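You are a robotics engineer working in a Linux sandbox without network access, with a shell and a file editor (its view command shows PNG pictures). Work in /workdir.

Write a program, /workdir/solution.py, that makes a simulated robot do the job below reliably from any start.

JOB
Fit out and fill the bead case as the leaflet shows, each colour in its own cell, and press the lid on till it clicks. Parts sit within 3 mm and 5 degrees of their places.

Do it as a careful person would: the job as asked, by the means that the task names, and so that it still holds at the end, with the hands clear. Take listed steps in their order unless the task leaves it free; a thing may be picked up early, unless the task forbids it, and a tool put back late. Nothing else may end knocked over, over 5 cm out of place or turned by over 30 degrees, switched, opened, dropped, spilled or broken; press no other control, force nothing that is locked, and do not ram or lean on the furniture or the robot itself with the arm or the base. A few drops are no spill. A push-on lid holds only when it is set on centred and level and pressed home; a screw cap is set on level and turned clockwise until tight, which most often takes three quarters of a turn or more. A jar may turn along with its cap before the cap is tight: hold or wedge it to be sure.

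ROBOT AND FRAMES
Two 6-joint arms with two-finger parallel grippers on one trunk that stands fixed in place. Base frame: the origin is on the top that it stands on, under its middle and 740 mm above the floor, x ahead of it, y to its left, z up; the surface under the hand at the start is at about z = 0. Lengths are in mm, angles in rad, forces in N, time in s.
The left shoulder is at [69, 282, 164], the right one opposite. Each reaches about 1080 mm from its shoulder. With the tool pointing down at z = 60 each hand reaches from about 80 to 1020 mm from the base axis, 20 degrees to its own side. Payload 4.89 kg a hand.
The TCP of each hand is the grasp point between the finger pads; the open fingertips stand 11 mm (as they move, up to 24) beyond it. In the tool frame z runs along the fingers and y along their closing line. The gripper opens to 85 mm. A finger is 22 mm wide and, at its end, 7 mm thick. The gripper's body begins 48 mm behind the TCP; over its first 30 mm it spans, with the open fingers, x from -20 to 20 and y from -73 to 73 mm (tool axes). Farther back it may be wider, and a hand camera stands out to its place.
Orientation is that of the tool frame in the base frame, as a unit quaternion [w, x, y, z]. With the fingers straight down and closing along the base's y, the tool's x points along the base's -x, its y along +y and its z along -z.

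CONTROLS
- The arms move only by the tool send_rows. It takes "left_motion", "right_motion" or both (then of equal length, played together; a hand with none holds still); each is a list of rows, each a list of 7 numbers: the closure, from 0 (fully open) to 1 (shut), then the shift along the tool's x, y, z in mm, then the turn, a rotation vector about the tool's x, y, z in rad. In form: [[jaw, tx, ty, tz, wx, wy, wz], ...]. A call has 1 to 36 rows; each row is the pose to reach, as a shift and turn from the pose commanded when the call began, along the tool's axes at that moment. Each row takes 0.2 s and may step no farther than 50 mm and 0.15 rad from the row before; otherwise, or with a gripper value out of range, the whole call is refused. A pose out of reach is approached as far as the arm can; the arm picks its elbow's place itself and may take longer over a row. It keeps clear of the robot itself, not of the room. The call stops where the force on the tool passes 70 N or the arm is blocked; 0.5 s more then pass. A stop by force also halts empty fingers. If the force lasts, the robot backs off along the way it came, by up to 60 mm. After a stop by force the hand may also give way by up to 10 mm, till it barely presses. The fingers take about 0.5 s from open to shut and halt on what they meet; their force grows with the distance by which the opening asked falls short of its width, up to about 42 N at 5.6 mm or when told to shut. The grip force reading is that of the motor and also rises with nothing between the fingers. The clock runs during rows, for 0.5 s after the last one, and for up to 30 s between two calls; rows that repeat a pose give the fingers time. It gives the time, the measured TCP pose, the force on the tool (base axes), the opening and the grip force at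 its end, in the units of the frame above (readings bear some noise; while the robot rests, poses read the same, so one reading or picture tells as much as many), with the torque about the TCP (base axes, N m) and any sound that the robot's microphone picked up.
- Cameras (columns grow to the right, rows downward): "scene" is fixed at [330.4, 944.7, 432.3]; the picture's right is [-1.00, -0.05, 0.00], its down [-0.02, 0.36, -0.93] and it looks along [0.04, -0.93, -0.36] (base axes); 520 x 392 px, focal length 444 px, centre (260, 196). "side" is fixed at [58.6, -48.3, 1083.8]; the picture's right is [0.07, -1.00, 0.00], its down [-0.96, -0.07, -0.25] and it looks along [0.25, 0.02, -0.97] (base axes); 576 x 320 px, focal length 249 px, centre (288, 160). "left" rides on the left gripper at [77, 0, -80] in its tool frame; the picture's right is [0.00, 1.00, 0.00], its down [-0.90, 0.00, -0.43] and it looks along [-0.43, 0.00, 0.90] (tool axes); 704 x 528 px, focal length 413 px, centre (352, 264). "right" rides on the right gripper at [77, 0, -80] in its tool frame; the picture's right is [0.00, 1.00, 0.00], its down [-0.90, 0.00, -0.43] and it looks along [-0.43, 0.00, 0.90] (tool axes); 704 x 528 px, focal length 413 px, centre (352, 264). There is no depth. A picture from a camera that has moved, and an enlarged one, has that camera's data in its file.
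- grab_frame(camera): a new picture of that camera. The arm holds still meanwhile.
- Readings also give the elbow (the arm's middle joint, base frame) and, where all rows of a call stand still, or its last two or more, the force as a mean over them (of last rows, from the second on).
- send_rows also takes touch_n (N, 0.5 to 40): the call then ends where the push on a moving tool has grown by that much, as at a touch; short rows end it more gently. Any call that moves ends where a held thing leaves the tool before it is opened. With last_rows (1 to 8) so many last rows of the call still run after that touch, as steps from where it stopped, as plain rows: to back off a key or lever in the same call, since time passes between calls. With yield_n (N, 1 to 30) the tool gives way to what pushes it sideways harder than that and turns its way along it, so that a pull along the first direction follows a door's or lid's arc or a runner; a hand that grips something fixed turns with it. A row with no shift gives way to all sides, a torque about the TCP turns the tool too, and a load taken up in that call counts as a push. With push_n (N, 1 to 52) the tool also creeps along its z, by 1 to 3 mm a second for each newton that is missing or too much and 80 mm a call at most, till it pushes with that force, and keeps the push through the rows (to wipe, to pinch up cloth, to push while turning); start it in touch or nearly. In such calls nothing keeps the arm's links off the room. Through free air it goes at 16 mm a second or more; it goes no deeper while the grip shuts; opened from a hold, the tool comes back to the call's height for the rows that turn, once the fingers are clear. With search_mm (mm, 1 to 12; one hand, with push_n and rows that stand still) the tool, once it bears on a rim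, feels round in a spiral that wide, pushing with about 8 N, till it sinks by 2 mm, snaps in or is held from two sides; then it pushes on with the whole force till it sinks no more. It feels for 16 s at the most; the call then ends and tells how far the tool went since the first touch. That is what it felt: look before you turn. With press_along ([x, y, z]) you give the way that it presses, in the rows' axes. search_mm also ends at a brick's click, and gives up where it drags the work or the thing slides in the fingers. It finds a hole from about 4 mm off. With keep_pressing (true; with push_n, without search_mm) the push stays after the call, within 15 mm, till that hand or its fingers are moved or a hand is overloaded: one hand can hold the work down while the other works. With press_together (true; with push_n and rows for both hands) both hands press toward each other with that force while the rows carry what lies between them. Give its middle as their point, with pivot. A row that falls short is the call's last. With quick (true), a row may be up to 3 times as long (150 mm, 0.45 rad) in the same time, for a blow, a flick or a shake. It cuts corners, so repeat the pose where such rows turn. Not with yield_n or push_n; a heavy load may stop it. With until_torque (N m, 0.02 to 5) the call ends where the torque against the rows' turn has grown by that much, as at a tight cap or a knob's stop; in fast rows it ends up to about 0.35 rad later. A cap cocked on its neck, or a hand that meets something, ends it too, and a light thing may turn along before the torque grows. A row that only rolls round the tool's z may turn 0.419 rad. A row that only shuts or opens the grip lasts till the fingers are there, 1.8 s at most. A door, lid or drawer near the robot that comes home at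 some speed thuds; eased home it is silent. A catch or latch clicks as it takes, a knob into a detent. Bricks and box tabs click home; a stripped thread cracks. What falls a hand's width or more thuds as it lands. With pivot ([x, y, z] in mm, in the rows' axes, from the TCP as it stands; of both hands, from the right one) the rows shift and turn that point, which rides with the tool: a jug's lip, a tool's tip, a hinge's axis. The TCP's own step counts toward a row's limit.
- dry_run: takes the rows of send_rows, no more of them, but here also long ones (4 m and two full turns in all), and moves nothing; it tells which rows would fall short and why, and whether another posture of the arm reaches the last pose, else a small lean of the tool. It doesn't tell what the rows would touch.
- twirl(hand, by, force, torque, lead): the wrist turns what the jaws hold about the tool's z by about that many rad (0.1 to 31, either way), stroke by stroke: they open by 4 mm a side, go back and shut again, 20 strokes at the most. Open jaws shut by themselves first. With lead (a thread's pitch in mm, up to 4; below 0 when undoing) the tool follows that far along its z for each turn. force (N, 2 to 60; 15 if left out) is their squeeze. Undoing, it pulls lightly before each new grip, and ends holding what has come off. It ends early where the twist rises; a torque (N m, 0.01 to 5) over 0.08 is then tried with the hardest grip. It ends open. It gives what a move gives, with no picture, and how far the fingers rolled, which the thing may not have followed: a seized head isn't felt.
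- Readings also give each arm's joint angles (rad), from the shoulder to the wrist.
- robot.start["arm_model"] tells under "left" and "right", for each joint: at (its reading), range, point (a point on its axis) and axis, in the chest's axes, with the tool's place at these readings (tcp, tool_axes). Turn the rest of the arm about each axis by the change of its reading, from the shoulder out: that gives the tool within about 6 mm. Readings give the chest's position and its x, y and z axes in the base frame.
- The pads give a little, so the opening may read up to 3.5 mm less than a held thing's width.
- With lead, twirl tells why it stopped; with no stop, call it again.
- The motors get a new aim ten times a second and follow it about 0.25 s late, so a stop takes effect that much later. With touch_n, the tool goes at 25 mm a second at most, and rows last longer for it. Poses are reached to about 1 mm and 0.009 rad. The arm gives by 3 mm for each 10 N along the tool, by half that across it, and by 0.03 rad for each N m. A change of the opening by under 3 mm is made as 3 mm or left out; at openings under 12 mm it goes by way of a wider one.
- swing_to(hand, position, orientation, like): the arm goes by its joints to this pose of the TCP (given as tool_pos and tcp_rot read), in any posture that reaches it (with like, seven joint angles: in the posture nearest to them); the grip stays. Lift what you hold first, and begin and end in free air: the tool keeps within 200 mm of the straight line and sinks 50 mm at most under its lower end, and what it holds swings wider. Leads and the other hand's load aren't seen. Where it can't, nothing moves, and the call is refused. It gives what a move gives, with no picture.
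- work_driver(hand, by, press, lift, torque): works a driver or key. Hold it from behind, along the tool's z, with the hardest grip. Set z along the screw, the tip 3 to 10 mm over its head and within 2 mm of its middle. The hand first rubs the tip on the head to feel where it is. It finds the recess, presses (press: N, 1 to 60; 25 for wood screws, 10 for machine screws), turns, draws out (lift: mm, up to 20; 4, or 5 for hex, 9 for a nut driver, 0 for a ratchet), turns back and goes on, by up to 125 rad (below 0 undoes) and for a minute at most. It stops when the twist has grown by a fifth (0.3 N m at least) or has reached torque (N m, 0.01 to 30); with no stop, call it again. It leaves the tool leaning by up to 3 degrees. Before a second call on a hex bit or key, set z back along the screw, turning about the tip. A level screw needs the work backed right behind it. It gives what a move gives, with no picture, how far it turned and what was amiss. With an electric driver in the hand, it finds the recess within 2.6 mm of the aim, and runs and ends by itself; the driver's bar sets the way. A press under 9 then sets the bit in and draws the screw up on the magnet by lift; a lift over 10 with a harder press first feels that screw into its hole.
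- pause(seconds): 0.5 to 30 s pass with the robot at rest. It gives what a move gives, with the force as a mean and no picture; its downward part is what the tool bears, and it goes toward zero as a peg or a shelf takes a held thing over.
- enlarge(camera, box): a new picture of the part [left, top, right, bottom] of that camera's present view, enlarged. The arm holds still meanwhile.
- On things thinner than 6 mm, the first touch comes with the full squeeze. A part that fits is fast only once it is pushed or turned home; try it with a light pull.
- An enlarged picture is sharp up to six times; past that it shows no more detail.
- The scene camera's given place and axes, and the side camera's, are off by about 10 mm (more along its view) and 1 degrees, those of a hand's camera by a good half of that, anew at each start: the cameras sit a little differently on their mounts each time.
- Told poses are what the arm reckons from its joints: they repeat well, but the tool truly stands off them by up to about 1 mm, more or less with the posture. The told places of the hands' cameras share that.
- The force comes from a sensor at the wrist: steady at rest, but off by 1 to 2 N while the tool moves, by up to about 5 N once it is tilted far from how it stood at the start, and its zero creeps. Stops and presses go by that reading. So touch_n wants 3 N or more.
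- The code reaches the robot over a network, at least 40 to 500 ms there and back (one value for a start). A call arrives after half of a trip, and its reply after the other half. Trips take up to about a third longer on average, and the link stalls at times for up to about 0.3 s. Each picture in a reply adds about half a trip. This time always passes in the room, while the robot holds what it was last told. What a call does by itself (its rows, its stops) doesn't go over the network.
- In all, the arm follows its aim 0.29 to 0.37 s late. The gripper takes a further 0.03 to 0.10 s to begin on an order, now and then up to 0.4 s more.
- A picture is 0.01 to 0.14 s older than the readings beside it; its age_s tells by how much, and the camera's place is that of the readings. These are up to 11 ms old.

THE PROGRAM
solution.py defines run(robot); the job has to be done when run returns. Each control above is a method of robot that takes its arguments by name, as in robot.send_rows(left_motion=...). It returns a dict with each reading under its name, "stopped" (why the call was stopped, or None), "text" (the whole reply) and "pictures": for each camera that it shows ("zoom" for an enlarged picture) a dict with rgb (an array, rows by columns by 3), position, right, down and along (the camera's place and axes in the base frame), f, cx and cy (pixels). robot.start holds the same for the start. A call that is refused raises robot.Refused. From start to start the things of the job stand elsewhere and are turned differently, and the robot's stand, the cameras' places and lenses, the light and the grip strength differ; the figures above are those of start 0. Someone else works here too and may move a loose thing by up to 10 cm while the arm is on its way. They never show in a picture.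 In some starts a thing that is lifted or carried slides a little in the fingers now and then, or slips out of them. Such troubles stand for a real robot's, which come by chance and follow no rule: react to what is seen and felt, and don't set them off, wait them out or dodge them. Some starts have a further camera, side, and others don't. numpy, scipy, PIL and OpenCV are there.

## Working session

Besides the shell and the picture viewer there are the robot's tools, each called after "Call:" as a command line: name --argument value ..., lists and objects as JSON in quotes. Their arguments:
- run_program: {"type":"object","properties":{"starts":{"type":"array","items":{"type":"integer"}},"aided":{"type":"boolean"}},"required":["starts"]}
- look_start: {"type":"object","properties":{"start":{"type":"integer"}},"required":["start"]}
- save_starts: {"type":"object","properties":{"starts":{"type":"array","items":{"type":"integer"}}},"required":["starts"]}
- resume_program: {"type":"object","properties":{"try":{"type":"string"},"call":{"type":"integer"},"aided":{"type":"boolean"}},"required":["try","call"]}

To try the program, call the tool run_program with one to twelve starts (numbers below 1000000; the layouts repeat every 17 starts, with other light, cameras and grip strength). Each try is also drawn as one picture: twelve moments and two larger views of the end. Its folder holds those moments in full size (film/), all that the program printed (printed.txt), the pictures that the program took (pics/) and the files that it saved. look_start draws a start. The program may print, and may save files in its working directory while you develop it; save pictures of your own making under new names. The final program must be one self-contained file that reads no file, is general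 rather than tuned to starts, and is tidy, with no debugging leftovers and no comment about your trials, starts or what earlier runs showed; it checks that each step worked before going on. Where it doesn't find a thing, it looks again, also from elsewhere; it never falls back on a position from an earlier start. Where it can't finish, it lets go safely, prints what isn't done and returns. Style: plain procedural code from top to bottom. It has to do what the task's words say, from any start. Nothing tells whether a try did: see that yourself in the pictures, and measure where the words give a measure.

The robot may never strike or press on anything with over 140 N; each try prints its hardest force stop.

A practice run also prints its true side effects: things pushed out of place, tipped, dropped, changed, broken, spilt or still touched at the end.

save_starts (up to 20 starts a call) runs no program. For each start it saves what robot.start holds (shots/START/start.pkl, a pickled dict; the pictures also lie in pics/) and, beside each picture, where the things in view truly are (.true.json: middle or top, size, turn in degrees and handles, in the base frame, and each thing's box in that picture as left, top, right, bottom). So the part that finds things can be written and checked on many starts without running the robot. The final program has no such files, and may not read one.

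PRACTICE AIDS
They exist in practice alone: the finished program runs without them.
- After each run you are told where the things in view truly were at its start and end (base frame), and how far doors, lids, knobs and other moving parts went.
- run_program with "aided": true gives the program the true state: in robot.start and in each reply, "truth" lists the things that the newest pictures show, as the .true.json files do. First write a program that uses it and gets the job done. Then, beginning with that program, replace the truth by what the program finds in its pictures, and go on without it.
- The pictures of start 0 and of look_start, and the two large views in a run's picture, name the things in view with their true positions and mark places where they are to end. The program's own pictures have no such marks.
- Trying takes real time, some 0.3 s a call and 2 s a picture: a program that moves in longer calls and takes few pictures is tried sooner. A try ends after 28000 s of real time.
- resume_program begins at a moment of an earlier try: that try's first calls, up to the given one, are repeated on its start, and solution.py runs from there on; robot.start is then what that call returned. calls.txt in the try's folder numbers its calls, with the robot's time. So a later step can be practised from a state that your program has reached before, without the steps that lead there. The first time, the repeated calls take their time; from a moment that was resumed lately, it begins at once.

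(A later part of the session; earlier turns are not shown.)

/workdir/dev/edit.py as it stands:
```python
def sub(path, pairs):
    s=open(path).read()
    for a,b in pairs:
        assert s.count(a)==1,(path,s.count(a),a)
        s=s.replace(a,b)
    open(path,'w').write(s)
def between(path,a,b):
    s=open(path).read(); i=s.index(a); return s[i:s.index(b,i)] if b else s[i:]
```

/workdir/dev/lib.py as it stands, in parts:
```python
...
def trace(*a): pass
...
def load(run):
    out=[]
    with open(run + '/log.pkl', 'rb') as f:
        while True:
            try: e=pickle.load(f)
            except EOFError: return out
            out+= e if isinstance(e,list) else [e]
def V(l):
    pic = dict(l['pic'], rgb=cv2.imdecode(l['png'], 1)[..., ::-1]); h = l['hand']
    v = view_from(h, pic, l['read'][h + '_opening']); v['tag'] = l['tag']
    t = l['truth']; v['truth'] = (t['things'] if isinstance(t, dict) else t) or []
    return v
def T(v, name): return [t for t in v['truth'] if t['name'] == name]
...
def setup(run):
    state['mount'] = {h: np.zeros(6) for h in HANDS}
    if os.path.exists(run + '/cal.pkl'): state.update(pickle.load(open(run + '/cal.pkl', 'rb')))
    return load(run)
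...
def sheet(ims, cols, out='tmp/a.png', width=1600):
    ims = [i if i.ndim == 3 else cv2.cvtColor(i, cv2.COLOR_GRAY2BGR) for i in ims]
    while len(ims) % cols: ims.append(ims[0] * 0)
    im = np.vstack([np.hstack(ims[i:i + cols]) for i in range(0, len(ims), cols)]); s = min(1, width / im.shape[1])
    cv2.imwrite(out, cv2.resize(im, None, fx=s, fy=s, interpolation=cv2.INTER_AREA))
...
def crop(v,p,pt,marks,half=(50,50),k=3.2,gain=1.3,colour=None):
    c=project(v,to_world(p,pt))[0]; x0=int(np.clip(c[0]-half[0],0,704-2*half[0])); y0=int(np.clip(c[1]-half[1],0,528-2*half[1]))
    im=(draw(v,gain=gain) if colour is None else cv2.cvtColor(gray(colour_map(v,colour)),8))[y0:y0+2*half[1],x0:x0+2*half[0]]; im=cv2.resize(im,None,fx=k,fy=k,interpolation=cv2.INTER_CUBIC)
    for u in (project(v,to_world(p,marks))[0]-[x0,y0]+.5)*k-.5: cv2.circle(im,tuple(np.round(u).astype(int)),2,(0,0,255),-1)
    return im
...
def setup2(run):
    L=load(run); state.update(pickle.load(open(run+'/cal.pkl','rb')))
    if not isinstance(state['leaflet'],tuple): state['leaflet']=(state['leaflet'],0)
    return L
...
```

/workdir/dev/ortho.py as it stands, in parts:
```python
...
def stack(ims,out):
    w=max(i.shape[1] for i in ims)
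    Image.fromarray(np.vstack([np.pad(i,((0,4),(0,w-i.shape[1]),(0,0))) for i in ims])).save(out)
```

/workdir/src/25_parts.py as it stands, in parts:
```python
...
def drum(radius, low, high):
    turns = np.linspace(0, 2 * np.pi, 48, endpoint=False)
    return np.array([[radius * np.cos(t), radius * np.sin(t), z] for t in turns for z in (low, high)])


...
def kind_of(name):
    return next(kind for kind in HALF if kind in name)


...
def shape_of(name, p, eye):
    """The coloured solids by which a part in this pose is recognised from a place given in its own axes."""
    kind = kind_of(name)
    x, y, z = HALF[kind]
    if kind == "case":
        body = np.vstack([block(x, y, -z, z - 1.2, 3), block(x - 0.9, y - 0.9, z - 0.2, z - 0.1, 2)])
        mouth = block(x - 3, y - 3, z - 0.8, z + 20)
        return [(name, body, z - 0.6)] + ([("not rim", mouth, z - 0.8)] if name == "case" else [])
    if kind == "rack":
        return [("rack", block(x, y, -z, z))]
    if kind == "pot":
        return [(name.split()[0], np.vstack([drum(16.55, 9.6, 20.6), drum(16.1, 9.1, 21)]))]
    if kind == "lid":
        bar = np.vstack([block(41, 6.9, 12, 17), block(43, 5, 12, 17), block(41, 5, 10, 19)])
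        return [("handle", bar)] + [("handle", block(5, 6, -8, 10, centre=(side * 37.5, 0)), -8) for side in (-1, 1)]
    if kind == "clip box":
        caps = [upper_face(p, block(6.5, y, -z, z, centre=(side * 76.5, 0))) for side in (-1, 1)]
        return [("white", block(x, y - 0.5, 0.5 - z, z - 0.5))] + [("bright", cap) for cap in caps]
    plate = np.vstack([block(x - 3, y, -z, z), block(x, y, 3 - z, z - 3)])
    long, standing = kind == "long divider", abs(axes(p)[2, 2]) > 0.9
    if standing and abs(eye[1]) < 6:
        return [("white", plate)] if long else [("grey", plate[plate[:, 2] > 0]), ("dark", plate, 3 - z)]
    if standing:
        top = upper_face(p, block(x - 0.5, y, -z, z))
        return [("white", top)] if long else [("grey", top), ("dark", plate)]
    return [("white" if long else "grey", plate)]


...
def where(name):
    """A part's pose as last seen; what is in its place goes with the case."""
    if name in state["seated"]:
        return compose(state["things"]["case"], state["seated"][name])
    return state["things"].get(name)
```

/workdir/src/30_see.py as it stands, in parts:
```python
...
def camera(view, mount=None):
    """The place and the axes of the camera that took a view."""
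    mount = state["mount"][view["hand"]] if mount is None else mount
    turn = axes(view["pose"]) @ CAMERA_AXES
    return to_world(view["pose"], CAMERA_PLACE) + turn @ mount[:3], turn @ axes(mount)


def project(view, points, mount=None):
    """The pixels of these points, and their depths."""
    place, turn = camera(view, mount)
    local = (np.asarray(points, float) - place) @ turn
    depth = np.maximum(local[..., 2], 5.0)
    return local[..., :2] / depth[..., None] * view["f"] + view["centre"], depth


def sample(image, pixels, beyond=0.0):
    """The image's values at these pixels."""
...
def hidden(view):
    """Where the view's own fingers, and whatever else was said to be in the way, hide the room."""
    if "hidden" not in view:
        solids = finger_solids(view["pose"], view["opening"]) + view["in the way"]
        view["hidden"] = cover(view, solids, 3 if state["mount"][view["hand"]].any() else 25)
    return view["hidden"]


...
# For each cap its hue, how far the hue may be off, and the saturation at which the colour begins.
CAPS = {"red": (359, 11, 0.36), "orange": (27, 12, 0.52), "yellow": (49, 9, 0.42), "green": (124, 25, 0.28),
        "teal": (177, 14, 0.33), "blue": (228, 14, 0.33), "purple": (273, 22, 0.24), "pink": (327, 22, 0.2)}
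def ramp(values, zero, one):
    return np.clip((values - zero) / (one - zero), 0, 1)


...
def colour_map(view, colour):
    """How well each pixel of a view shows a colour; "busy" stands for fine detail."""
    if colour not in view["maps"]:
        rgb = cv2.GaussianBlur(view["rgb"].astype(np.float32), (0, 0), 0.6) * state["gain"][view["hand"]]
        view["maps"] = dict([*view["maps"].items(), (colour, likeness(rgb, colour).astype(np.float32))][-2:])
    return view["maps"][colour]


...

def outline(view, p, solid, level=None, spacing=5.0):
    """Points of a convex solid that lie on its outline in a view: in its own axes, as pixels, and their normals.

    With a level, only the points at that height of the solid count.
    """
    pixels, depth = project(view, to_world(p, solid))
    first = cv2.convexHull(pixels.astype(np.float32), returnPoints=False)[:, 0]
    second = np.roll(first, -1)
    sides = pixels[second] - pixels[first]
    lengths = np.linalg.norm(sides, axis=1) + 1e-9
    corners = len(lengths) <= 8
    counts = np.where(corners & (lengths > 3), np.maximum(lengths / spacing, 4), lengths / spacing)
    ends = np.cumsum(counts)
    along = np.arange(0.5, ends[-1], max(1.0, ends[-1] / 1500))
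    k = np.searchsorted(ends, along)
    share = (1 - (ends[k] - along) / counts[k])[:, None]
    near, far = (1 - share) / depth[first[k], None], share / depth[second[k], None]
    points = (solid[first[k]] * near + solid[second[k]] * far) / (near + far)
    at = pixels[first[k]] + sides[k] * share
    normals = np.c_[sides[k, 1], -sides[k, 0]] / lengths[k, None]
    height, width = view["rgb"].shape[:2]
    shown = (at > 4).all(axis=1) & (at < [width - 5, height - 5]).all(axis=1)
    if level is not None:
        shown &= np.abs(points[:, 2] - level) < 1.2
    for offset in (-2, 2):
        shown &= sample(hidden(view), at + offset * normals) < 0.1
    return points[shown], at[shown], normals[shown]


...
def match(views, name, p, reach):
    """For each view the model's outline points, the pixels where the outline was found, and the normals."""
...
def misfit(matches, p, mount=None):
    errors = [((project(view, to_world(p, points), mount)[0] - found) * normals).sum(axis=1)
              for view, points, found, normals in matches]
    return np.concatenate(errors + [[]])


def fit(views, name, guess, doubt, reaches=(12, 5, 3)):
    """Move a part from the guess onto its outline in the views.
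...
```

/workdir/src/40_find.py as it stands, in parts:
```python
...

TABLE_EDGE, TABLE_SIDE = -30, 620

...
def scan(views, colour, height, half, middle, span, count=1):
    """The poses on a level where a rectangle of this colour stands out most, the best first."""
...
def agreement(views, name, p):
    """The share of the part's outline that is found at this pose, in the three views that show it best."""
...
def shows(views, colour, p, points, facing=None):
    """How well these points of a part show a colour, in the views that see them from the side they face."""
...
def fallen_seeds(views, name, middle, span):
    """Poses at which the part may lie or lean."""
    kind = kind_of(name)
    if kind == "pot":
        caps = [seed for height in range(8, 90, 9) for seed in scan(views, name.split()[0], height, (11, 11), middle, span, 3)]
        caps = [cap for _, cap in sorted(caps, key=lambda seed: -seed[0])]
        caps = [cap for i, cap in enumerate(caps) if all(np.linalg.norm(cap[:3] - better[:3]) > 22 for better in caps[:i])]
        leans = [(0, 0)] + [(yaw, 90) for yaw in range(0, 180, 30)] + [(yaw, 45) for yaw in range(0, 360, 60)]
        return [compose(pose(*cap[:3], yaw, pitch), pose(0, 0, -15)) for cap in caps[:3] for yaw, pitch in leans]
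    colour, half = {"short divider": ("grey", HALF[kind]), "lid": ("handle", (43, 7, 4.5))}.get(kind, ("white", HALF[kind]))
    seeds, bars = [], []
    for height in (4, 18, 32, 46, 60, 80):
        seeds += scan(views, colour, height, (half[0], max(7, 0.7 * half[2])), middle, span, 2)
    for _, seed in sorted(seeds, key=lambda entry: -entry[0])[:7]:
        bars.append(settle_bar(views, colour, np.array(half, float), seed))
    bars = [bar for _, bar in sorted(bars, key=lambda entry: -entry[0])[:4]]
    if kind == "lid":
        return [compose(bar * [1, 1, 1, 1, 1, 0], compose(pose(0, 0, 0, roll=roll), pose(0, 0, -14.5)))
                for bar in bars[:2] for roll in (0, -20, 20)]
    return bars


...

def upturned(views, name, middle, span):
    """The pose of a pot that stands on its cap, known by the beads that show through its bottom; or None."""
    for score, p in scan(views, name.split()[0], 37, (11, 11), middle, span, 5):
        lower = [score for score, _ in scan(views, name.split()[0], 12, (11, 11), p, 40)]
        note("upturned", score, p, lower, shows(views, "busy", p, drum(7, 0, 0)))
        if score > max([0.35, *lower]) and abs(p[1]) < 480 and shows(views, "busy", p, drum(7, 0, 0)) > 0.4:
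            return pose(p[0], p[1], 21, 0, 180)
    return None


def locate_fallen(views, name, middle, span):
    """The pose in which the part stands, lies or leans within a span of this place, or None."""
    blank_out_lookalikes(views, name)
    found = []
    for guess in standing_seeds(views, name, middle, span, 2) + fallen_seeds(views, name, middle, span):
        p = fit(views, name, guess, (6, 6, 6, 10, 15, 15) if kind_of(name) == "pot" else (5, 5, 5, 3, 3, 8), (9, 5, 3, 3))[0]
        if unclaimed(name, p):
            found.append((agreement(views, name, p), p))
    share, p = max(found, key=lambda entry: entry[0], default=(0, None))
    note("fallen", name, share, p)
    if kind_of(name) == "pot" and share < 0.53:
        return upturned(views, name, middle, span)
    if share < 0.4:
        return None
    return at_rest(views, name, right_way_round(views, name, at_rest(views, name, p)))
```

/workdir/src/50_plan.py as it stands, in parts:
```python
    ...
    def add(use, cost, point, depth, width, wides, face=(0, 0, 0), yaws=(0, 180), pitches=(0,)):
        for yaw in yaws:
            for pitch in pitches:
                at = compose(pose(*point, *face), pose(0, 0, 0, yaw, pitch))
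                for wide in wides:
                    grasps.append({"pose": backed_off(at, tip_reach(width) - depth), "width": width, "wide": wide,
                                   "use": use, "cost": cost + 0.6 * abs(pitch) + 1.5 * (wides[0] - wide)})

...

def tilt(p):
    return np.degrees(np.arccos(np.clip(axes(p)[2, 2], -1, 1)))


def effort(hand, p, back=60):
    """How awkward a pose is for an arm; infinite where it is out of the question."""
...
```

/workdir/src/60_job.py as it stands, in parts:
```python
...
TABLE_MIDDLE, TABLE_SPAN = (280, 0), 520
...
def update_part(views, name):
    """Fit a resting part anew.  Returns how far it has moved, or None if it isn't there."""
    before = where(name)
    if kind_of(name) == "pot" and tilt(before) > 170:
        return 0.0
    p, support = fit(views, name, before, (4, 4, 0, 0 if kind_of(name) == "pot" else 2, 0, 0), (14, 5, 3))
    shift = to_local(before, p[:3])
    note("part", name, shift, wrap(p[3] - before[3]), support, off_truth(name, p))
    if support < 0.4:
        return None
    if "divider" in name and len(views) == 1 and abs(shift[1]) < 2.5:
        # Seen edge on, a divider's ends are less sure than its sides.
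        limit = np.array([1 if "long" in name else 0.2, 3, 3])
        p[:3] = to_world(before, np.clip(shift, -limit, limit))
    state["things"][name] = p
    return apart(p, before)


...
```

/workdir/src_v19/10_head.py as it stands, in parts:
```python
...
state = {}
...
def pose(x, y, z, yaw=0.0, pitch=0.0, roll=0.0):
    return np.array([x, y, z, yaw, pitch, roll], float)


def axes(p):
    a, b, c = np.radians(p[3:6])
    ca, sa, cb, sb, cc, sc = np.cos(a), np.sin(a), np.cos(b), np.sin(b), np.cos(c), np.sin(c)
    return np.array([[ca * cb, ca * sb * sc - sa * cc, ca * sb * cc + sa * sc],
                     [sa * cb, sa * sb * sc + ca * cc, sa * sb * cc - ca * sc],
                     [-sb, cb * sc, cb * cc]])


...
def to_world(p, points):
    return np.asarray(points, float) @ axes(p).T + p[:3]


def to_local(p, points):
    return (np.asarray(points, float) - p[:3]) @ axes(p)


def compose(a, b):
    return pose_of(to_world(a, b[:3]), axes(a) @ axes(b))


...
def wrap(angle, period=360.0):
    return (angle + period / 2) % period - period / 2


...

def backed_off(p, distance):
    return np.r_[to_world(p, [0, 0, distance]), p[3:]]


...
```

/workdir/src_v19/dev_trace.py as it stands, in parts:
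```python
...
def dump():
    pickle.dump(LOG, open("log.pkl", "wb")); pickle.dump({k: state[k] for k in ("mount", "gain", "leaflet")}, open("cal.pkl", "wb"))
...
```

```bash
cd /workdir && grep -a "^upturned" runs/021_start29/trace.txt | head -8 | cut -c1-140; grep -a "^upturned" runs/021_start31/trace.txt | head -8| cut -c1-140; cat > tmp/up.py <<'E'
exec(open('dev/lib.py').read())
ims=[]
for r,name,c,idx in (('021_start29','green pot',(152,-296,21),(258,259,260,261,268,269)),('021_start31','blue pot',(-30,-182,21),(113,114,115,123,124,125))):
    L=setup2('runs/'+r); vs=[V(L[i]) for i in idx]; p=pose(*c,0,180)
    for v in vs: ims.append(crop(v,p,[0,0,0],np.zeros((1,3)),half=(50,50),k=2.3,gain=1.2))
    for v in vs: ims.append(crop(v,p,[0,0,0],np.zeros((1,3)),half=(50,50),k=2.3,colour=name.split()[0]))
sheet(ims,6)
E
python tmp/up.py
```

```text
upturned 0.08 [159.0, -292.7, 37.0, 0.0, 0.0, 0.0] [np.float32(0.11469721)] 0.55
upturned 0.06 [199.3, -292.7, 37.0, 0.0, 0.0, 0.0] [np.float32(0.07113659)] 0.16
upturned 0.05 [155.3, -286.0, 37.0, 0.0, 0.0, 0.0] [np.float32(0.06573063)] 0.45
upturned 0.04 [166.3, -260.3, 37.0, 0.0, 0.0, 0.0] [np.float32(0.06573063)] 0.28
upturned 0.05 [155.3, -289.7, 37.0, 0.0, 0.0, 0.0] [np.float32(0.048992153)] 0.51
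upturned 0.06 [298.3, 403.3, 37.0, 0.0, 0.0, 0.0] [np.float32(0.07472925)] 0.73
upturned 0.05 [155.3, -286.0, 37.0, 0.0, 0.0, 0.0] [np.float32(0.04917661)] 0.47
upturned 0.05 [302.0, 403.3, 37.0, 0.0, 0.0, 0.0] [np.float32(0.07484782)] 0.76
upturned 0.26 [-26.1, -180.8, 37.0, 0.0, 0.0, 0.0] [np.float32(0.15425776)] 0.58
upturned 0.13 [-4.1, -144.1, 37.0, 0.0, 0.0, 0.0] [np.float32(0.15425776)] 0.17
upturned 0.08 [14.3, -169.8, 37.0, 0.0, 0.0, 0.0] [np.float32(0.17353591)] 0.17
upturned 0.27 [-24.3, -183.3, 37.0, 0.0, 0.0, 0.0] [np.float32(0.20971306)] 0.67
upturned 0.13 [547.7, -124.7, 37.0, 0.0, 0.0, 0.0] [] 0.49
upturned 0.12 [19.7, -187.0, 37.0, 0.0, 0.0, 0.0] [np.float32(0.21404561)] 0.2
upturned 0.09 [430.3, 484.0, 37.0, 0.0, 0.0, 0.0] [np.float32(0.04308559)] 0.66
upturned 0.08 [448.7, 462.0, 37.0, 0.0, 0.0, 0.0] [np.float32(0.1085096)] 0.35
```

View /workdir/tmp/a.png

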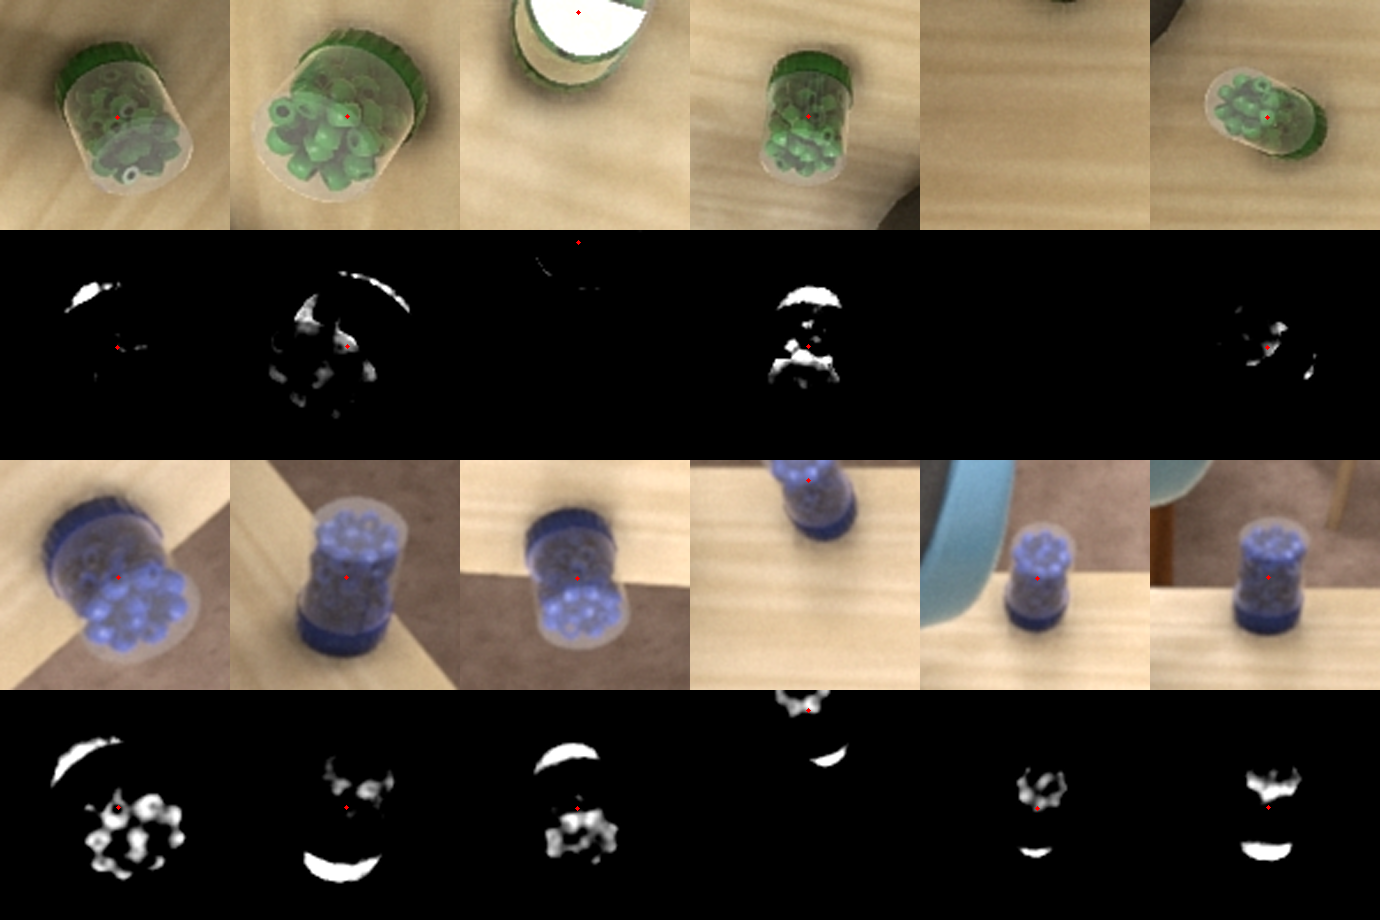

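```bash
cd /workdir && cat > tmp/beads.py <<'E'
exec(open('dev/lib.py').read())
S=defaultdict(list)
for r in sorted(glob.glob('runs/019_*')+glob.glob('runs/021_*')):
    L=setup2(r)
    for l in [l for l in L[:24]]:
        v=V(l); ps=T(v,'bead pot')
        if len(ps)!=8: continue
        rgb=cv2.GaussianBlur(v['rgb'].astype(np.float32),(0,0),0.6)*state['gain'][v['hand']]; hsv=cv2.cvtColor(rgb,cv2.COLOR_RGB2HSV)
        for c,t in zip(CAPS,ps):
            p=pose(*t['centre']); e=to_local(p,camera(v)[0])
            if np.hypot(e[0],e[1])<0.9*e[2] or np.linalg.norm(e)>480: continue
            u=np.r_[e[:2]/np.hypot(e[0],e[1]),0]; w=np.array([-u[1],u[0],0])
            for k,pts in (('body',[u*13+w*a+[0,0,z] for a in (-6,-3,0,3,6) for z in (-14,-10,-6,-2)]),('side',[u*16+w*a+[0,0,z] for a in (-5,0,5) for z in (14,16)]),('wood',[w*a+[0,0,-21] for a in (-26,-23,23,26)])):
                px=project(v,to_world(p,pts))[0]; ok=sample(hidden(v),px,1.0)<.1
                if ok.all(): S[k,c if k!='wood' else ''].extend(cv2.cvtColor(sample(rgb,px)[None],cv2.COLOR_RGB2HSV)[0])
for k in sorted(S):
    a=np.array(S[k]); m=CAPS.get(k[1],(37,))[0]
    print(k,len(a),m,'dh',np.percentile(wrap(a[:,0]-m),[10,30,50,70,90]).round(),'s',np.percentile(a[:,1],[10,30,50,70,90]),'v',np.percentile(a[:,2],[10,50,90]))
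E
python tmp/beads.py
```

```text
('body', 'blue') 660 228 dh [12. 21. 30. 44. 99.] s [0.07 0.1  0.13 0.16 0.21] v [0.37 0.45 0.6 ]
('body', 'green') 480 124 dh [-66. -53. -47. -41. -34.] s [0.21 0.24 0.26 0.29 0.31] v [0.34 0.41 0.49]
('body', 'orange') 500 27 dh [ -9.  -7.  -6.  -4. 174.] s [0.28 0.34 0.39 0.44 0.53] v [0.52 0.64 0.95]
('body', 'pink') 320 327 dh [16. 23. 30. 34. 40.] s [0.25 0.28 0.3  0.31 0.33] v [0.48 0.62 0.76]
('body', 'purple') 700 273 dh [15. 33. 50. 63. 81.] s [0.12 0.14 0.16 0.18 0.21] v [0.38 0.47 0.58]
('body', 'red') 660 359 dh [ 7. 10. 12. 14. 18.] s [0.32 0.38 0.41 0.44 0.48] v [0.43 0.51 0.63]
('body', 'teal') 500 177 dh [-89. -53. -38. -27. -18.] s [0.11 0.13 0.15 0.18 0.22] v [0.4  0.48 0.61]
('body', 'yellow') 480 49 dh [-14. -12. -11. -10.  -0.] s [0.31 0.41 0.45 0.49 0.53] v [0.46 0.61 0.78]
('side', 'blue') 192 228 dh [-2. -2. -1. -0.  1.] s [0.6  0.62 0.66 0.7  0.75] v [0.58 0.67 0.86]
('side', 'green') 114 124 dh [-14. -12. -11. -10.  -8.] s [0.59 0.61 0.61 0.62 0.63] v [0.5  0.57 0.65]
('side', 'orange') 150 27 dh [-0.  0.  1.  1.  2.] s [0.83 0.85 0.86 0.87 0.89] v [0.76 0.89 1.12]
('side', 'pink') 90 327 dh [ 5. 10. 13. 14. 16.] s [0.45 0.45 0.46 0.46 0.47] v [0.79 1.01 1.13]
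('side', 'purple') 186 273 dh [-1.  2.  4.  9. 14.] s [0.51 0.54 0.58 0.6  0.62] v [0.51 0.59 0.81]
('side', 'red') 168 359 dh [2. 3. 4. 5. 5.] s [0.77 0.79 0.79 0.8  0.81] v [0.71 0.82 0.91]
('side', 'teal') 132 177 dh [-9. -6. -5. -3. -2.] s [0.63 0.66 0.68 0.7  0.73] v [0.58 0.66 0.8 ]
('side', 'yellow') 114 49 dh [-5. -4. -3. -2. -1.] s [0.83 0.85 0.86 0.87 0.88] v [0.82 0.94 1.05]
('wood', '') 708 37 dh [-3. -1. -0.  1.  2.] s [0.24 0.27 0.29 0.31 0.36] v [0.73 0.96 1.13]
```

```bash
cd /workdir && cat > dev/potbench.py <<'E'
exec(open('dev/lib.py').read())
import re
if len(sys.argv)>1 and sys.argv[1]=='make':
    out=[]
    for r in sorted(glob.glob('runs/01[5-9]_*')+glob.glob('runs/02*')):
        if not os.path.exists(r+'/cal.pkl') or not os.path.exists(r+'/log.pkl'): continue
        L=None; pics=[]; seen=set()
        for line in open(r+'/trace.txt',errors='ignore'):
            if line.startswith('  pic'): pics.append(int(line.split()[1]))
            elif line.startswith(('SEARCH','FOUND')): pics=[]
            elif line.startswith('fallen'):
                w=line.split()
                if w[2]=='pot' and pics:
                    L=L or load(r); ls=[L[i] for i in pics if i<len(L)]; t=ls[-1]['truth']; t=(t['things'] if isinstance(t,dict) else t) or []
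                    ps=[x for x in t if x['name']=='bead pot']
                    if len(ps)==8:
                        t=ps[list(CAPS).index(w[1])]; key=(w[1],tuple(t['centre']),len(ls)>5)
                        if sum(k==key for k in [s[0] for s in seen])<2:
                            seen.add((key,pics[0])); out.append(dict(run=r,name=w[1]+' pot',ls=ls,t=t,cal=pickle.load(open(r+'/cal.pkl','rb')),pics=pics))
                pics=[]
    for i,o in enumerate(out): pickle.dump(o,open(f'tmp/pb_{i:03d}.pkl','wb'))
    print(len(out)); sys.exit()
files=sorted(glob.glob('tmp/pb_*.pkl')); part=sys.argv[1:]
for f in files:
    if part and part[0]!='all' and f[7:10] not in part: continue
    o=pickle.load(open(f,'rb')); state.update(o['cal']); t=o['t']; name=o['name']
    if not isinstance(state['leaflet'],tuple): state['leaflet']=(state['leaflet'],0)
    state['things']={k:v for k,v in o['ls'][-1]['things'].items() if k!=name}; vs=[V(l) for l in o['ls']]
    wide=len(vs)>5; t0=time.time(); got=[]
    def note(*a):
        if a[0]=='fallen': got.append(a[2])
    p=locate_fallen(vs,name,TABLE_MIDDLE if wide else np.array(t['centre'][:2])+[25,-20],TABLE_SPAN if wide else 230)
    e=None if p is None else np.linalg.norm(p[:3]-t['centre'])
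    ok=e is not None and e<(25 if wide else 4) and (wide or abs(tilt(p)-t['tilt'])<12)
    print(f[7:10],'ok ' if ok else 'BAD',o['run'][5:],name[:-4],len(vs),np.round(t['centre']).astype(int).tolist(),t['tilt'],'%.2f'%got[0],'-' if p is None else '%.1f %d'%(e,tilt(p)),'%.0fs'%(time.time()-t0),flush=True)
E
python dev/potbench.py make; nproc; time python dev/potbench.py all > tmp/pb0.txt; grep -c "ok " tmp/pb0.txt; grep BAD tmp/pb0.txt
```

```text
76
2
64
034 BAD 020_start21 blue 4 [240, -178, 17] 88 0.77 4.6 90 2s
052 BAD 021_start29 yellow 1 [17, 282, 17] 88 0.61 38.1 163 1s
056 BAD 021_start29 green 4 [152, -296, 21] 180 0.13 - 2s
057 BAD 021_start29 green 10 [152, -296, 21] 180 0.14 - 2s
058 BAD 021_start29 green 10 [152, -296, 21] 180 0.19 - 2s
067 BAD 021_start31 blue 3 [-30, -182, 21] 180 0.34 - 3s
068 BAD 021_start31 blue 10 [-30, -182, 21] 180 0.35 - 3s
069 BAD 021_start31 blue 10 [-30, -182, 21] 180 0.48 - 4s
072 BAD 021_start31 pink 4 [503, -26, 17] 88 0.33 - 4s
073 BAD 021_start31 pink 10 [503, -26, 17] 88 0.46 - 5s
074 BAD 021_start31 pink 10 [503, -26, 17] 88 0.50 - 5s
075 BAD 021_start31 pink 4 [503, -26, 17] 88 0.33 - 3s
real	3m48.626s
user	3m47.905s
sys	0m0.936s
```

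```bash
cd /workdir && awk '{print $1,$3,$4,$5,$8,$9,$10,$11}' tmp/pb0.txt | awk '$6!=0' | sed 's/start//' | column -c 160; awk '$9==0{print $10}' tmp/pb0.txt | sort | head -5 | tr '\n' ' '
```

```text
0.91 0.95 0.96 0.97 0.97 bash: column: command not found
```

```bash
cd /workdir && awk '$9!=0{printf "%s %s %s n%s t%s %s %s/%s | ", $1,substr($3,1,1) substr($3,length($3)-1),$4,$5,$9,$10,$11,$12; if(++k%4==0) print ""}' tmp/pb0.txt
```

```text
004 0t6 teal n4 t88 0.64 0.6/90 | 005 0t6 teal n4 t88 0.63 0.8/90 | 006 023 red n4 t88 0.75 1.4/90 | 007 023 red n4 t88 0.68 1.7/90 | 
012 018 pink n4 t180 0.52 2.1/180 | 013 018 pink n10 t180 0.43 2.5/180 | 014 018 pink n10 t180 0.48 2.5/180 | 015 021 red n4 t88 0.99 1.2/90 | 
016 021 red n4 t88 0.74 1.3/90 | 017 021 red n4 t88 0.83 1.3/90 | 018 021 red n4 t88 0.75 1.3/90 | 021 021 blue n4 t88 0.63 1.0/90 | 
022 021 blue n4 t88 0.75 0.9/90 | 023 021 blue n4 t88 0.81 0.9/90 | 024 021 blue n4 t88 0.70 0.6/90 | 025 021 blue n4 t88 0.83 0.3/90 | 
026 021 blue n4 t88 0.80 0.4/90 | 027 021 blue n4 t88 0.78 0.2/90 | 028 021 blue n4 t88 0.75 0.3/90 | 029 021 blue n4 t88 0.78 1.1/90 | 
030 021 blue n4 t88 0.83 0.8/90 | 031 021 blue n4 t88 0.71 0.7/90 | 032 021 blue n4 t88 0.73 0.8/90 | 033 021 blue n4 t88 0.77 0.8/90 | 
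034 021 blue n4 t88 0.77 4.6/90 | 035 021 blue n4 t88 0.77 1.1/90 | 036 021 blue n4 t88 0.78 1.0/90 | 037 021 blue n4 t88 0.72 0.3/90 | 
038 021 blue n4 t88 0.76 0.2/90 | 039 021 blue n4 t88 0.75 1.0/90 | 040 021 blue n4 t88 0.80 1.0/90 | 041 021 blue n4 t88 0.80 1.2/90 | 
042 021 blue n4 t88 0.73 0.9/90 | 043 021 blue n4 t88 0.73 1.4/90 | 044 021 blue n4 t88 0.76 1.4/90 | 045 021 blue n4 t88 0.81 1.3/90 | 
046 021 blue n4 t88 0.73 1.2/90 | 047 021 blue n4 t88 0.71 1.0/90 | 048 021 blue n4 t88 0.79 1.0/90 | 049 021 blue n4 t88 0.76 0.7/90 | 
050 021 blue n4 t88 0.73 0.6/90 | 051 029 yellow n4 t88 1.00 0.7/90 | 052 029 yellow n1 t88 0.61 38.1/163 | 053 029 yellow n10 t88 1.00 1.2/90 | 
056 029 green n4 t180 0.13 -/2s | 057 029 green n10 t180 0.14 -/2s | 058 029 green n10 t180 0.19 -/2s | 067 031 blue n3 t180 0.34 -/3s | 
068 031 blue n10 t180 0.35 -/3s | 069 031 blue n10 t180 0.48 -/4s | 072 031 pink n4 t88 0.33 -/4s | 073 031 pink n10 t88 0.46 -/5s | 
074 031 pink n10 t88 0.50 -/5s | 075 031 pink n4 t88 0.33 -/3s | 
```

```bash
cd /workdir && cp -r src src_v21 && cat > tmp/e.py <<'E'
exec(open('dev/edit.py').read())
sub('src/25_parts.py',[('''        return [(name.split()[0], np.vstack([drum(16.55, 9.6, 20.6), drum(16.1, 9.1, 21)]))]
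''','''        # When a pot has fallen over, its beads blur or hide the cap's lower rim.
        return [(name.split()[0], np.vstack([drum(16.55, 9.6, 20.6), drum(16.1, 9.1, 21)]), 21, 10 if tilt(p) > 45 else 20)]
''')])
sub('src/50_plan.py',[('''def tilt(p):
    return np.degrees(np.arccos(np.clip(axes(p)[2, 2], -1, 1)))


''','')])
sub('src/10_head.py',[('''def backed_off(''','''def tilt(p):
    return np.degrees(np.arccos(np.clip(axes(p)[2, 2], -1, 1)))


def backed_off(''')])
sub('src/30_see.py',[('def outline(view, p, solid, level=None, spacing=5.0):','def outline(view, p, solid, level=0.0, band=np.inf, spacing=5.0):'),
('With a level, only the points at that height of the solid count.','Only the points within a band about a level of the solid count.'),
('''    if level is not None:
        shown &= np.abs(points[:, 2] - level) < 1.2
''','''    shown &= np.abs(points[:, 2] - level) < band
'''),
('"green": (124, 25, 0.28)','"green": (117, 32, 0.28)')])
sub('src/25_parts.py',[('[(name, body, z - 0.6)] + ([("not rim", mouth, z - 0.8)]','[(name, body, z - 0.6, 1.2)] + ([("not rim", mouth, z - 0.8, 1.2)]'),
('centre=(side * 37.5, 0)), -8) for','centre=(side * 37.5, 0)), -8, 1.2) for'),('("dark", plate, 3 - z)]','("dark", plate, 3 - z, 1.2)]')])
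sub('src/40_find.py',[('''        leans = [(0, 0)] + [(yaw, 90) for yaw in range(0, 180, 30)] + [(yaw, 45) for yaw in range(0, 360, 60)]
        return [compose(pose(*cap[:3], yaw, pitch), pose(0, 0, -15)) for cap in caps[:3] for yaw, pitch in leans]
''','''        leans = [(0, 0)] + [(yaw, 90) for yaw in range(0, 360, 45)] + [(yaw, 45) for yaw in range(0, 360, 90)]
        seeds = [compose(pose(*cap[:3], yaw, pitch), pose(0, 0, -15)) for cap in caps[:3] for yaw, pitch in leans]
        # What stands out may also be the beads, in a pot that lies on the table or stands on its cap.
        rests = [pose(0, 0, 21, 0, 180)] + [pose(0, 0, 17, yaw, 90) for yaw in range(0, 360, 45)]
        blobs = [blob * [1, 1, 0, 0, 0, 0] for _, blob in scan(views, name.split()[0], 19, (11, 11), middle, span, 3)]
        return seeds + [fit(views, name, blob + rest, (10, 10, 0, 20, 0, 0), (22, 12))[0] for blob in blobs for rest in rests]
'''),
(between('src/40_find.py','def upturned','def locate_fallen'),''),
('''    if kind_of(name) == "pot" and share < 0.53:
        return upturned(views, name, middle, span)
    if share < 0.4:
''','''    if share < (0.55 if kind_of(name) == "pot" else 0.4):
'''),('TABLE_EDGE, TABLE_SIDE = -30, 620','TABLE_EDGE, TABLE_SIDE = -45, 620')])
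sub('src/60_job.py',[('''    if kind_of(name) == "pot" and tilt(before) > 170:
        return 0.0
''','')])
E
python tmp/e.py; (python dev/potbench.py 004 006 012 013 014 021 034 051 052 > tmp/pb1.txt &  python dev/potbench.py 056 057 058 067 068 069 072 073 075 > tmp/pb2.txt; wait); cat tmp/pb1.txt tmp/pb2.txt
```

```text
004 ok  018_start6 teal 4 [155, 249, 17] 88 0.92 1.5 90 5s
006 ok  019_start23 red 4 [111, -142, 17] 88 1.00 1.5 90 6s
012 BAD 020_start18 pink 4 [197, 428, 21] 180 0.55 - 7s
013 BAD 020_start18 pink 10 [197, 428, 21] 180 0.40 - 7s
014 BAD 020_start18 pink 10 [197, 428, 21] 180 0.48 - 7s
021 ok  020_start21 blue 4 [200, -188, 17] 88 0.92 0.8 90 5s
034 ok  020_start21 blue 4 [240, -178, 17] 88 0.97 0.3 90 3s
051 ok  021_start29 yellow 4 [17, 282, 17] 88 0.93 0.4 90 4s
052 ok  021_start29 yellow 1 [17, 282, 17] 88 1.00 1.0 90 2s
056 BAD 021_start29 green 4 [152, -296, 21] 180 0.65 4.2 180 4s
057 BAD 021_start29 green 10 [152, -296, 21] 180 0.51 - 5s
058 BAD 021_start29 green 10 [152, -296, 21] 180 0.49 - 5s
067 BAD 021_start31 blue 3 [-30, -182, 21] 180 0.51 - 4s
068 BAD 021_start31 blue 10 [-30, -182, 21] 180 0.44 - 5s
069 BAD 021_start31 blue 10 [-30, -182, 21] 180 0.51 - 7s
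072 ok  021_start31 pink 4 [503, -26, 17] 88 0.92 1.3 90 6s
073 ok  021_start31 pink 10 [503, -26, 17] 88 0.76 1.0 90 9s
075 ok  021_start31 pink 4 [503, -26, 17] 88 0.75 1.4 90 5s
```

```bash
cd /workdir && cat > tmp/up2.py <<'E'
exec(open('dev/lib.py').read())
ims=[]
for k in sys.argv[1:]:
    o=pickle.load(open(f'tmp/pb_{k}.pkl','rb')); state.update(o['cal']); name=o['name']; vs=[V(l) for l in o['ls']]
    p=pose(*o['t']['centre'],0,180); p=fit(vs,name,p,(2,2,0,0,0,0),(4,3))[0]
    sh=[]
    for v in vs: m,n=match([v],name,p,3); sh.append((round(np.count_nonzero(np.abs(misfit(m,p))<1.3)/max(n,15),2),n,sum(len(e[1]) for e in m)))
    print(k,p,agreement(vs,name,p),sh)
    vs=(vs*2)[:4]
    for v in vs: ims.append(crop(v,p,[0,0,10],np.vstack([outline(v,p,*shape_of(name,p,0)[0][1:])[0],[[0,0,0]]]),half=(45,45),k=2.2,gain=1.3))
    for v in vs: ims.append(crop(v,p,[0,0,10],np.zeros((1,3)),half=(45,45),k=2.2,colour=name.split()[0]))
sheet(ims,8)
E
python tmp/up2.py 012 056 067; python tmp/up2.py 013 057 068 069 > /dev/null; python tmp/up2.py 013 057 068 069 012 056 067 | head -4
```

```text
012 [193.79 430.81  21.   180.     0.   180.  ] 0.3111111111111111 [(np.float64(0.2), 13, 7), (np.float64(0.53), 14, 14), (np.float64(0.13), 15, 5), (np.float64(0.2), 15, 8)]
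056 [ 149.78 -296.61   21.    180.      0.    180.  ] 0.5578947368421052 [(np.float64(0.6), 15, 12), (np.float64(0.47), 19, 14), (np.float64(0.0), 14, 0), (np.float64(0.6), 13, 10)]
067 [ -32.62 -182.17   21.    180.      0.    180.  ] 0.38692810457516336 [(np.float64(0.29), 17, 9), (np.float64(0.47), 14, 10), (np.float64(0.4), 13, 8)]
013 [195.26 432.25  21.   180.     0.   180.  ] 0.24444444444444446 [(np.float64(0.0), 0, 0), (np.float64(0.0), 0, 0), (np.float64(0.0), 0, 0), (np.float64(0.0), 0, 0), (np.float64(0.0), 0, 0), (np.float64(0.13), 12, 2), (np.float64(0.2), 12, 8), (np.float64(0.2), 7, 7), (np.float64(0.33), 10, 5), (np.float64(0.2), 15, 7)]
057 [ 150.6  -297.25   21.    180.      0.    180.  ] 0.4444444444444445 [(np.float64(0.0), 0, 0), (np.float64(0.0), 0, 0), (np.float64(0.47), 12, 9), (np.float64(0.0), 0, 0), (np.float64(0.0), 0, 0), (np.float64(0.0), 0, 0), (np.float64(0.0), 0, 0), (np.float64(0.47), 12, 7), (np.float64(0.0), 10, 0), (np.float64(0.4), 13, 8)]
068 [ -31.71 -182.71   21.    180.      0.    180.  ] 0.37777777777777777 [(np.float64(0.0), 0, 0), (np.float64(0.0), 0, 0), (np.float64(0.27), 12, 7), (np.float64(0.47), 9, 8), (np.float64(0.0), 0, 0), (np.float64(0.0), 0, 0), (np.float64(0.0), 0, 0), (np.float64(0.33), 11, 5), (np.float64(0.27), 11, 4), (np.float64(0.33), 11, 6)]
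069 [ -31.66 -182.82   21.    180.      0.    180.  ] 0.4222222222222222 [(np.float64(0.0), 0, 0), (np.float64(0.0), 0, 0), (np.float64(0.47), 12, 7), (np.float64(0.47), 10, 9), (np.float64(0.0), 0, 0), (np.float64(0.0), 0, 0), (np.float64(0.0), 0, 0), (np.float64(0.27), 11, 4), (np.float64(0.27), 11, 4), (np.float64(0.33), 11, 7)]
```

View /workdir/tmp/a.png

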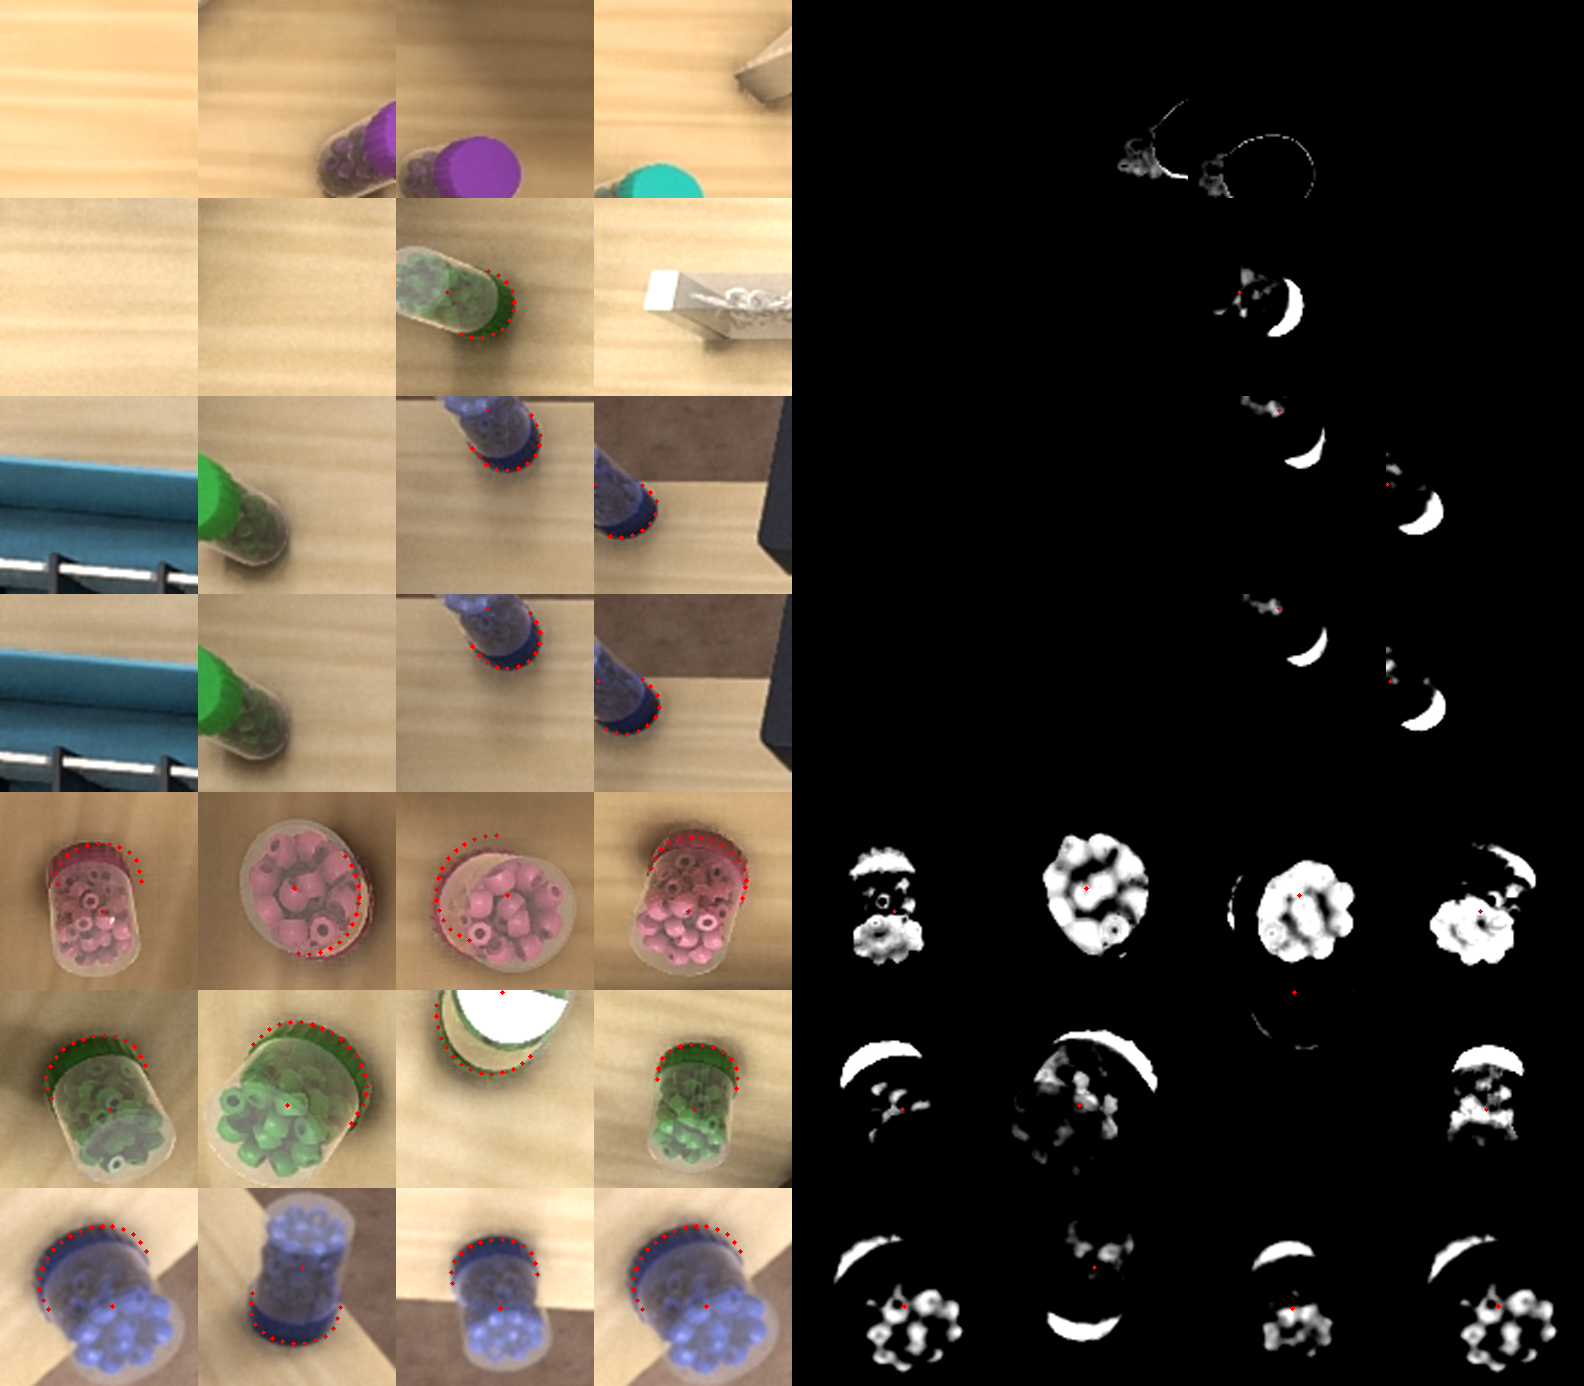

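```bash
cd /workdir && cat > tmp/e.py <<'E'
exec(open('dev/edit.py').read())
sub('src/40_find.py',[('''        # What stands out may also be the beads, in a pot that lies on the table or stands on its cap.
        rests = [pose(0, 0, 21, 0, 180)] + [pose(0, 0, 17, yaw, 90) for yaw in range(0, 360, 45)]
        blobs = [blob * [1, 1, 0, 0, 0, 0] for _, blob in scan(views, name.split()[0], 19, (11, 11), middle, span, 3)]
        return seeds + [fit(views, name, blob + rest, (10, 10, 0, 20, 0, 0), (22, 12))[0] for blob in blobs for rest in rests]
''','''        # What stands out may also be the beads in a pot that lies on the table.
        return seeds + [fit(views, name, beads + pose(0, 0, 0, yaw, 90), (10, 10, 0, 20, 0, 0), (22, 12))[0]
                        for _, beads in scan(views, name.split()[0], 17, (11, 11), middle, span, 3) for yaw in range(0, 360, 45)]
'''),
('def locate_fallen','''def upturned(views, name, middle, span):
    """How plainly a pot stands on its cap, which then shows as a sickle under the beads; and its pose."""
    colour, best = name.split()[0], (0.0, None)
    around = np.stack(np.meshgrid(*[np.arange(-24, 25, 1.5)] * 2, 0, 0), axis=-1).reshape(-1, 4)[:, :3]
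    for _, blob in [seed for height in (-10, 15, 37) for seed in scan(views, colour, height, (11, 11), middle, span, 3)]:
        places, total, weight = around + blob[:3] * [1, 1, 0], 0.0, 0.6
        for view in views:
            eye = camera(view)[0] - places
            turns = np.arctan2(eye[:, 1], eye[:, 0]) + np.radians([-36, -18, 0, 18, 36])[:, None]
            outward = np.stack([np.cos(turns), np.sin(turns), 0 * turns], axis=-1)
            pixels = project(view, [places + radius * outward + [0, 0, z] for radius, z in ((16.5, 5), (16.5, 10), (19, 0))])[0]
            values = sample(colour_map(view, colour), pixels).mean(axis=1)
            share = (1 - sample(hidden(view), pixels, 1.0).max(axis=(0, 1))) * ramp(np.hypot(*eye[:, :2].T) / eye[:, 2], 0.2, 0.5)
            total, weight = total + share * (values[:2].mean(axis=0) - values[2]), weight + share
        p = pose(*places[np.argmax(total / weight), :2], 21, 0, 180)
        if shows(views, "busy", p, drum(7, -18, -12)) > 0.3:
            best = max(best, ((total / weight).max(), p), key=lambda entry: entry[0])
    return best


def locate_fallen'''),
('''    if share < (0.55 if kind_of(name) == "pot" else 0.4):
''','''    if kind_of(name) == "pot" and share < 0.68:
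        plainness, on_cap = upturned(views, name, middle, span)
        note("upturned", plainness, on_cap)
        if plainness > 0.4:
            return on_cap
    if share < (0.55 if kind_of(name) == "pot" else 0.4):
''')])
sub('src/60_job.py',[('''    before = where(name)
    p, support = fit(views, name, before, (4, 4, 0, 0 if''','''    before = where(name)
    if kind_of(name) == "pot" and tilt(before) > 170:
        return 0.0
    p, support = fit(views, name, before, (4, 4, 0, 0 if''')])
E
python tmp/e.py; cat > tmp/up3.py <<'E'
exec(open('dev/lib.py').read())
for f in sorted(glob.glob('tmp/pb_*.pkl')):
    o=pickle.load(open(f,'rb')); state.update(o['cal']); name=o['name']; t=o['t']
    if t['tilt']<170 and int(f[7:10])%4: continue
    if not isinstance(state['leaflet'],tuple): state['leaflet']=(state['leaflet'],0)
    vs=[V(l) for l in o['ls']]; wide=len(vs)>5
    s,p=upturned(vs,name,TABLE_MIDDLE if wide else np.array(t['centre'][:2])+[25,-20],TABLE_SPAN if wide else 230)
    print(f[7:10],name[:-4],len(vs),t['tilt'],'%.2f'%s,None if p is None else (p[:3]-t['centre']).round(1)[:2],end=' | ')
    if t['tilt']>170:
        out=[]
        for other in CAPS:
            if other!=name.split()[0]: out.append('%s %.2f'%(other[:2],upturned(vs,other+' pot',TABLE_MIDDLE,TABLE_SPAN)[0]))
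        print(*out)
E
python tmp/up3.py
```

```text
000 orange 4 0 0.35 [-53.  164.7] | 004 teal 4 88 0.00 None | 008 orange 4 0 0.32 [-41.2 208.5] | 012 pink 4 180 0.49 [ 37.2 112.2] | re 0.52 or 0.00 ye 0.00 gr 0.25 te 0.21 bl 0.13 pu 0.00
013 pink 10 180 0.51 [ 91.7 113. ] | re 0.54 or 0.34 ye 0.00 gr 0.19 te 0.14 bl 0.45 pu 0.01
014 pink 10 180 0.52 [ 91.7 113. ] | re 0.56 or 0.34 ye 0.00 gr 0.20 te 0.14 bl 0.45 pu 0.00
016 red 4 88 0.46 [-4.   3.2] | 020 yellow 4 0 0.00 None | 024 blue 4 88 0.27 [-5.7 -3.7] | 028 blue 4 88 0.32 [-6.3 -1.5] | 032 blue 4 88 0.31 [-3.3 -6. ] | 036 blue 4 88 0.33 [-7.2  0. ] | 040 blue 4 88 0.30 [-6.5 -0.2] | 044 blue 4 88 0.30 [-4.  -6.2] | 048 blue 4 88 0.34 [-6.3 -1. ] | 052 yellow 1 88 0.62 [ 2.3 -2.3] | 056 green 4 180 0.76 [-2.2 -0.2] | re 0.06 or 0.00 ye 0.62 te 0.30 bl 0.00 pu 0.61 pi 0.62
057 green 10 180 0.64 [-0.5 -1.2] | re 0.00 or 0.22 ye 0.42 te 0.13 bl 0.00 pu 0.41 pi 0.52
058 green 10 180 0.64 [-0.3 -1. ] | re 0.00 or 0.31 ye 0.41 te 0.13 bl 0.00 pu 0.41 pi 0.51
060 purple 4 0 0.23 [22.2 -4. ] | 064 teal 4 0 0.00 None | 067 blue 3 180 0.59 [-0.2  0.2] | re 0.56 or 0.00 ye 0.00 gr 0.00 te 0.27 pu 0.00 pi 0.00
068 blue 10 180 0.58 [-0.7  0.2] | re 0.00 or 0.31 ye 0.09 gr 0.17 te 0.06 pu 0.41 pi 0.52
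069 blue 10 180 0.58 [-0.8  0.2] | re 0.00 or 0.31 ye 0.11 gr 0.16 te 0.09 pu 0.40 pi 0.56
072 pink 4 88 0.40 [2.2 6.5] | 
```

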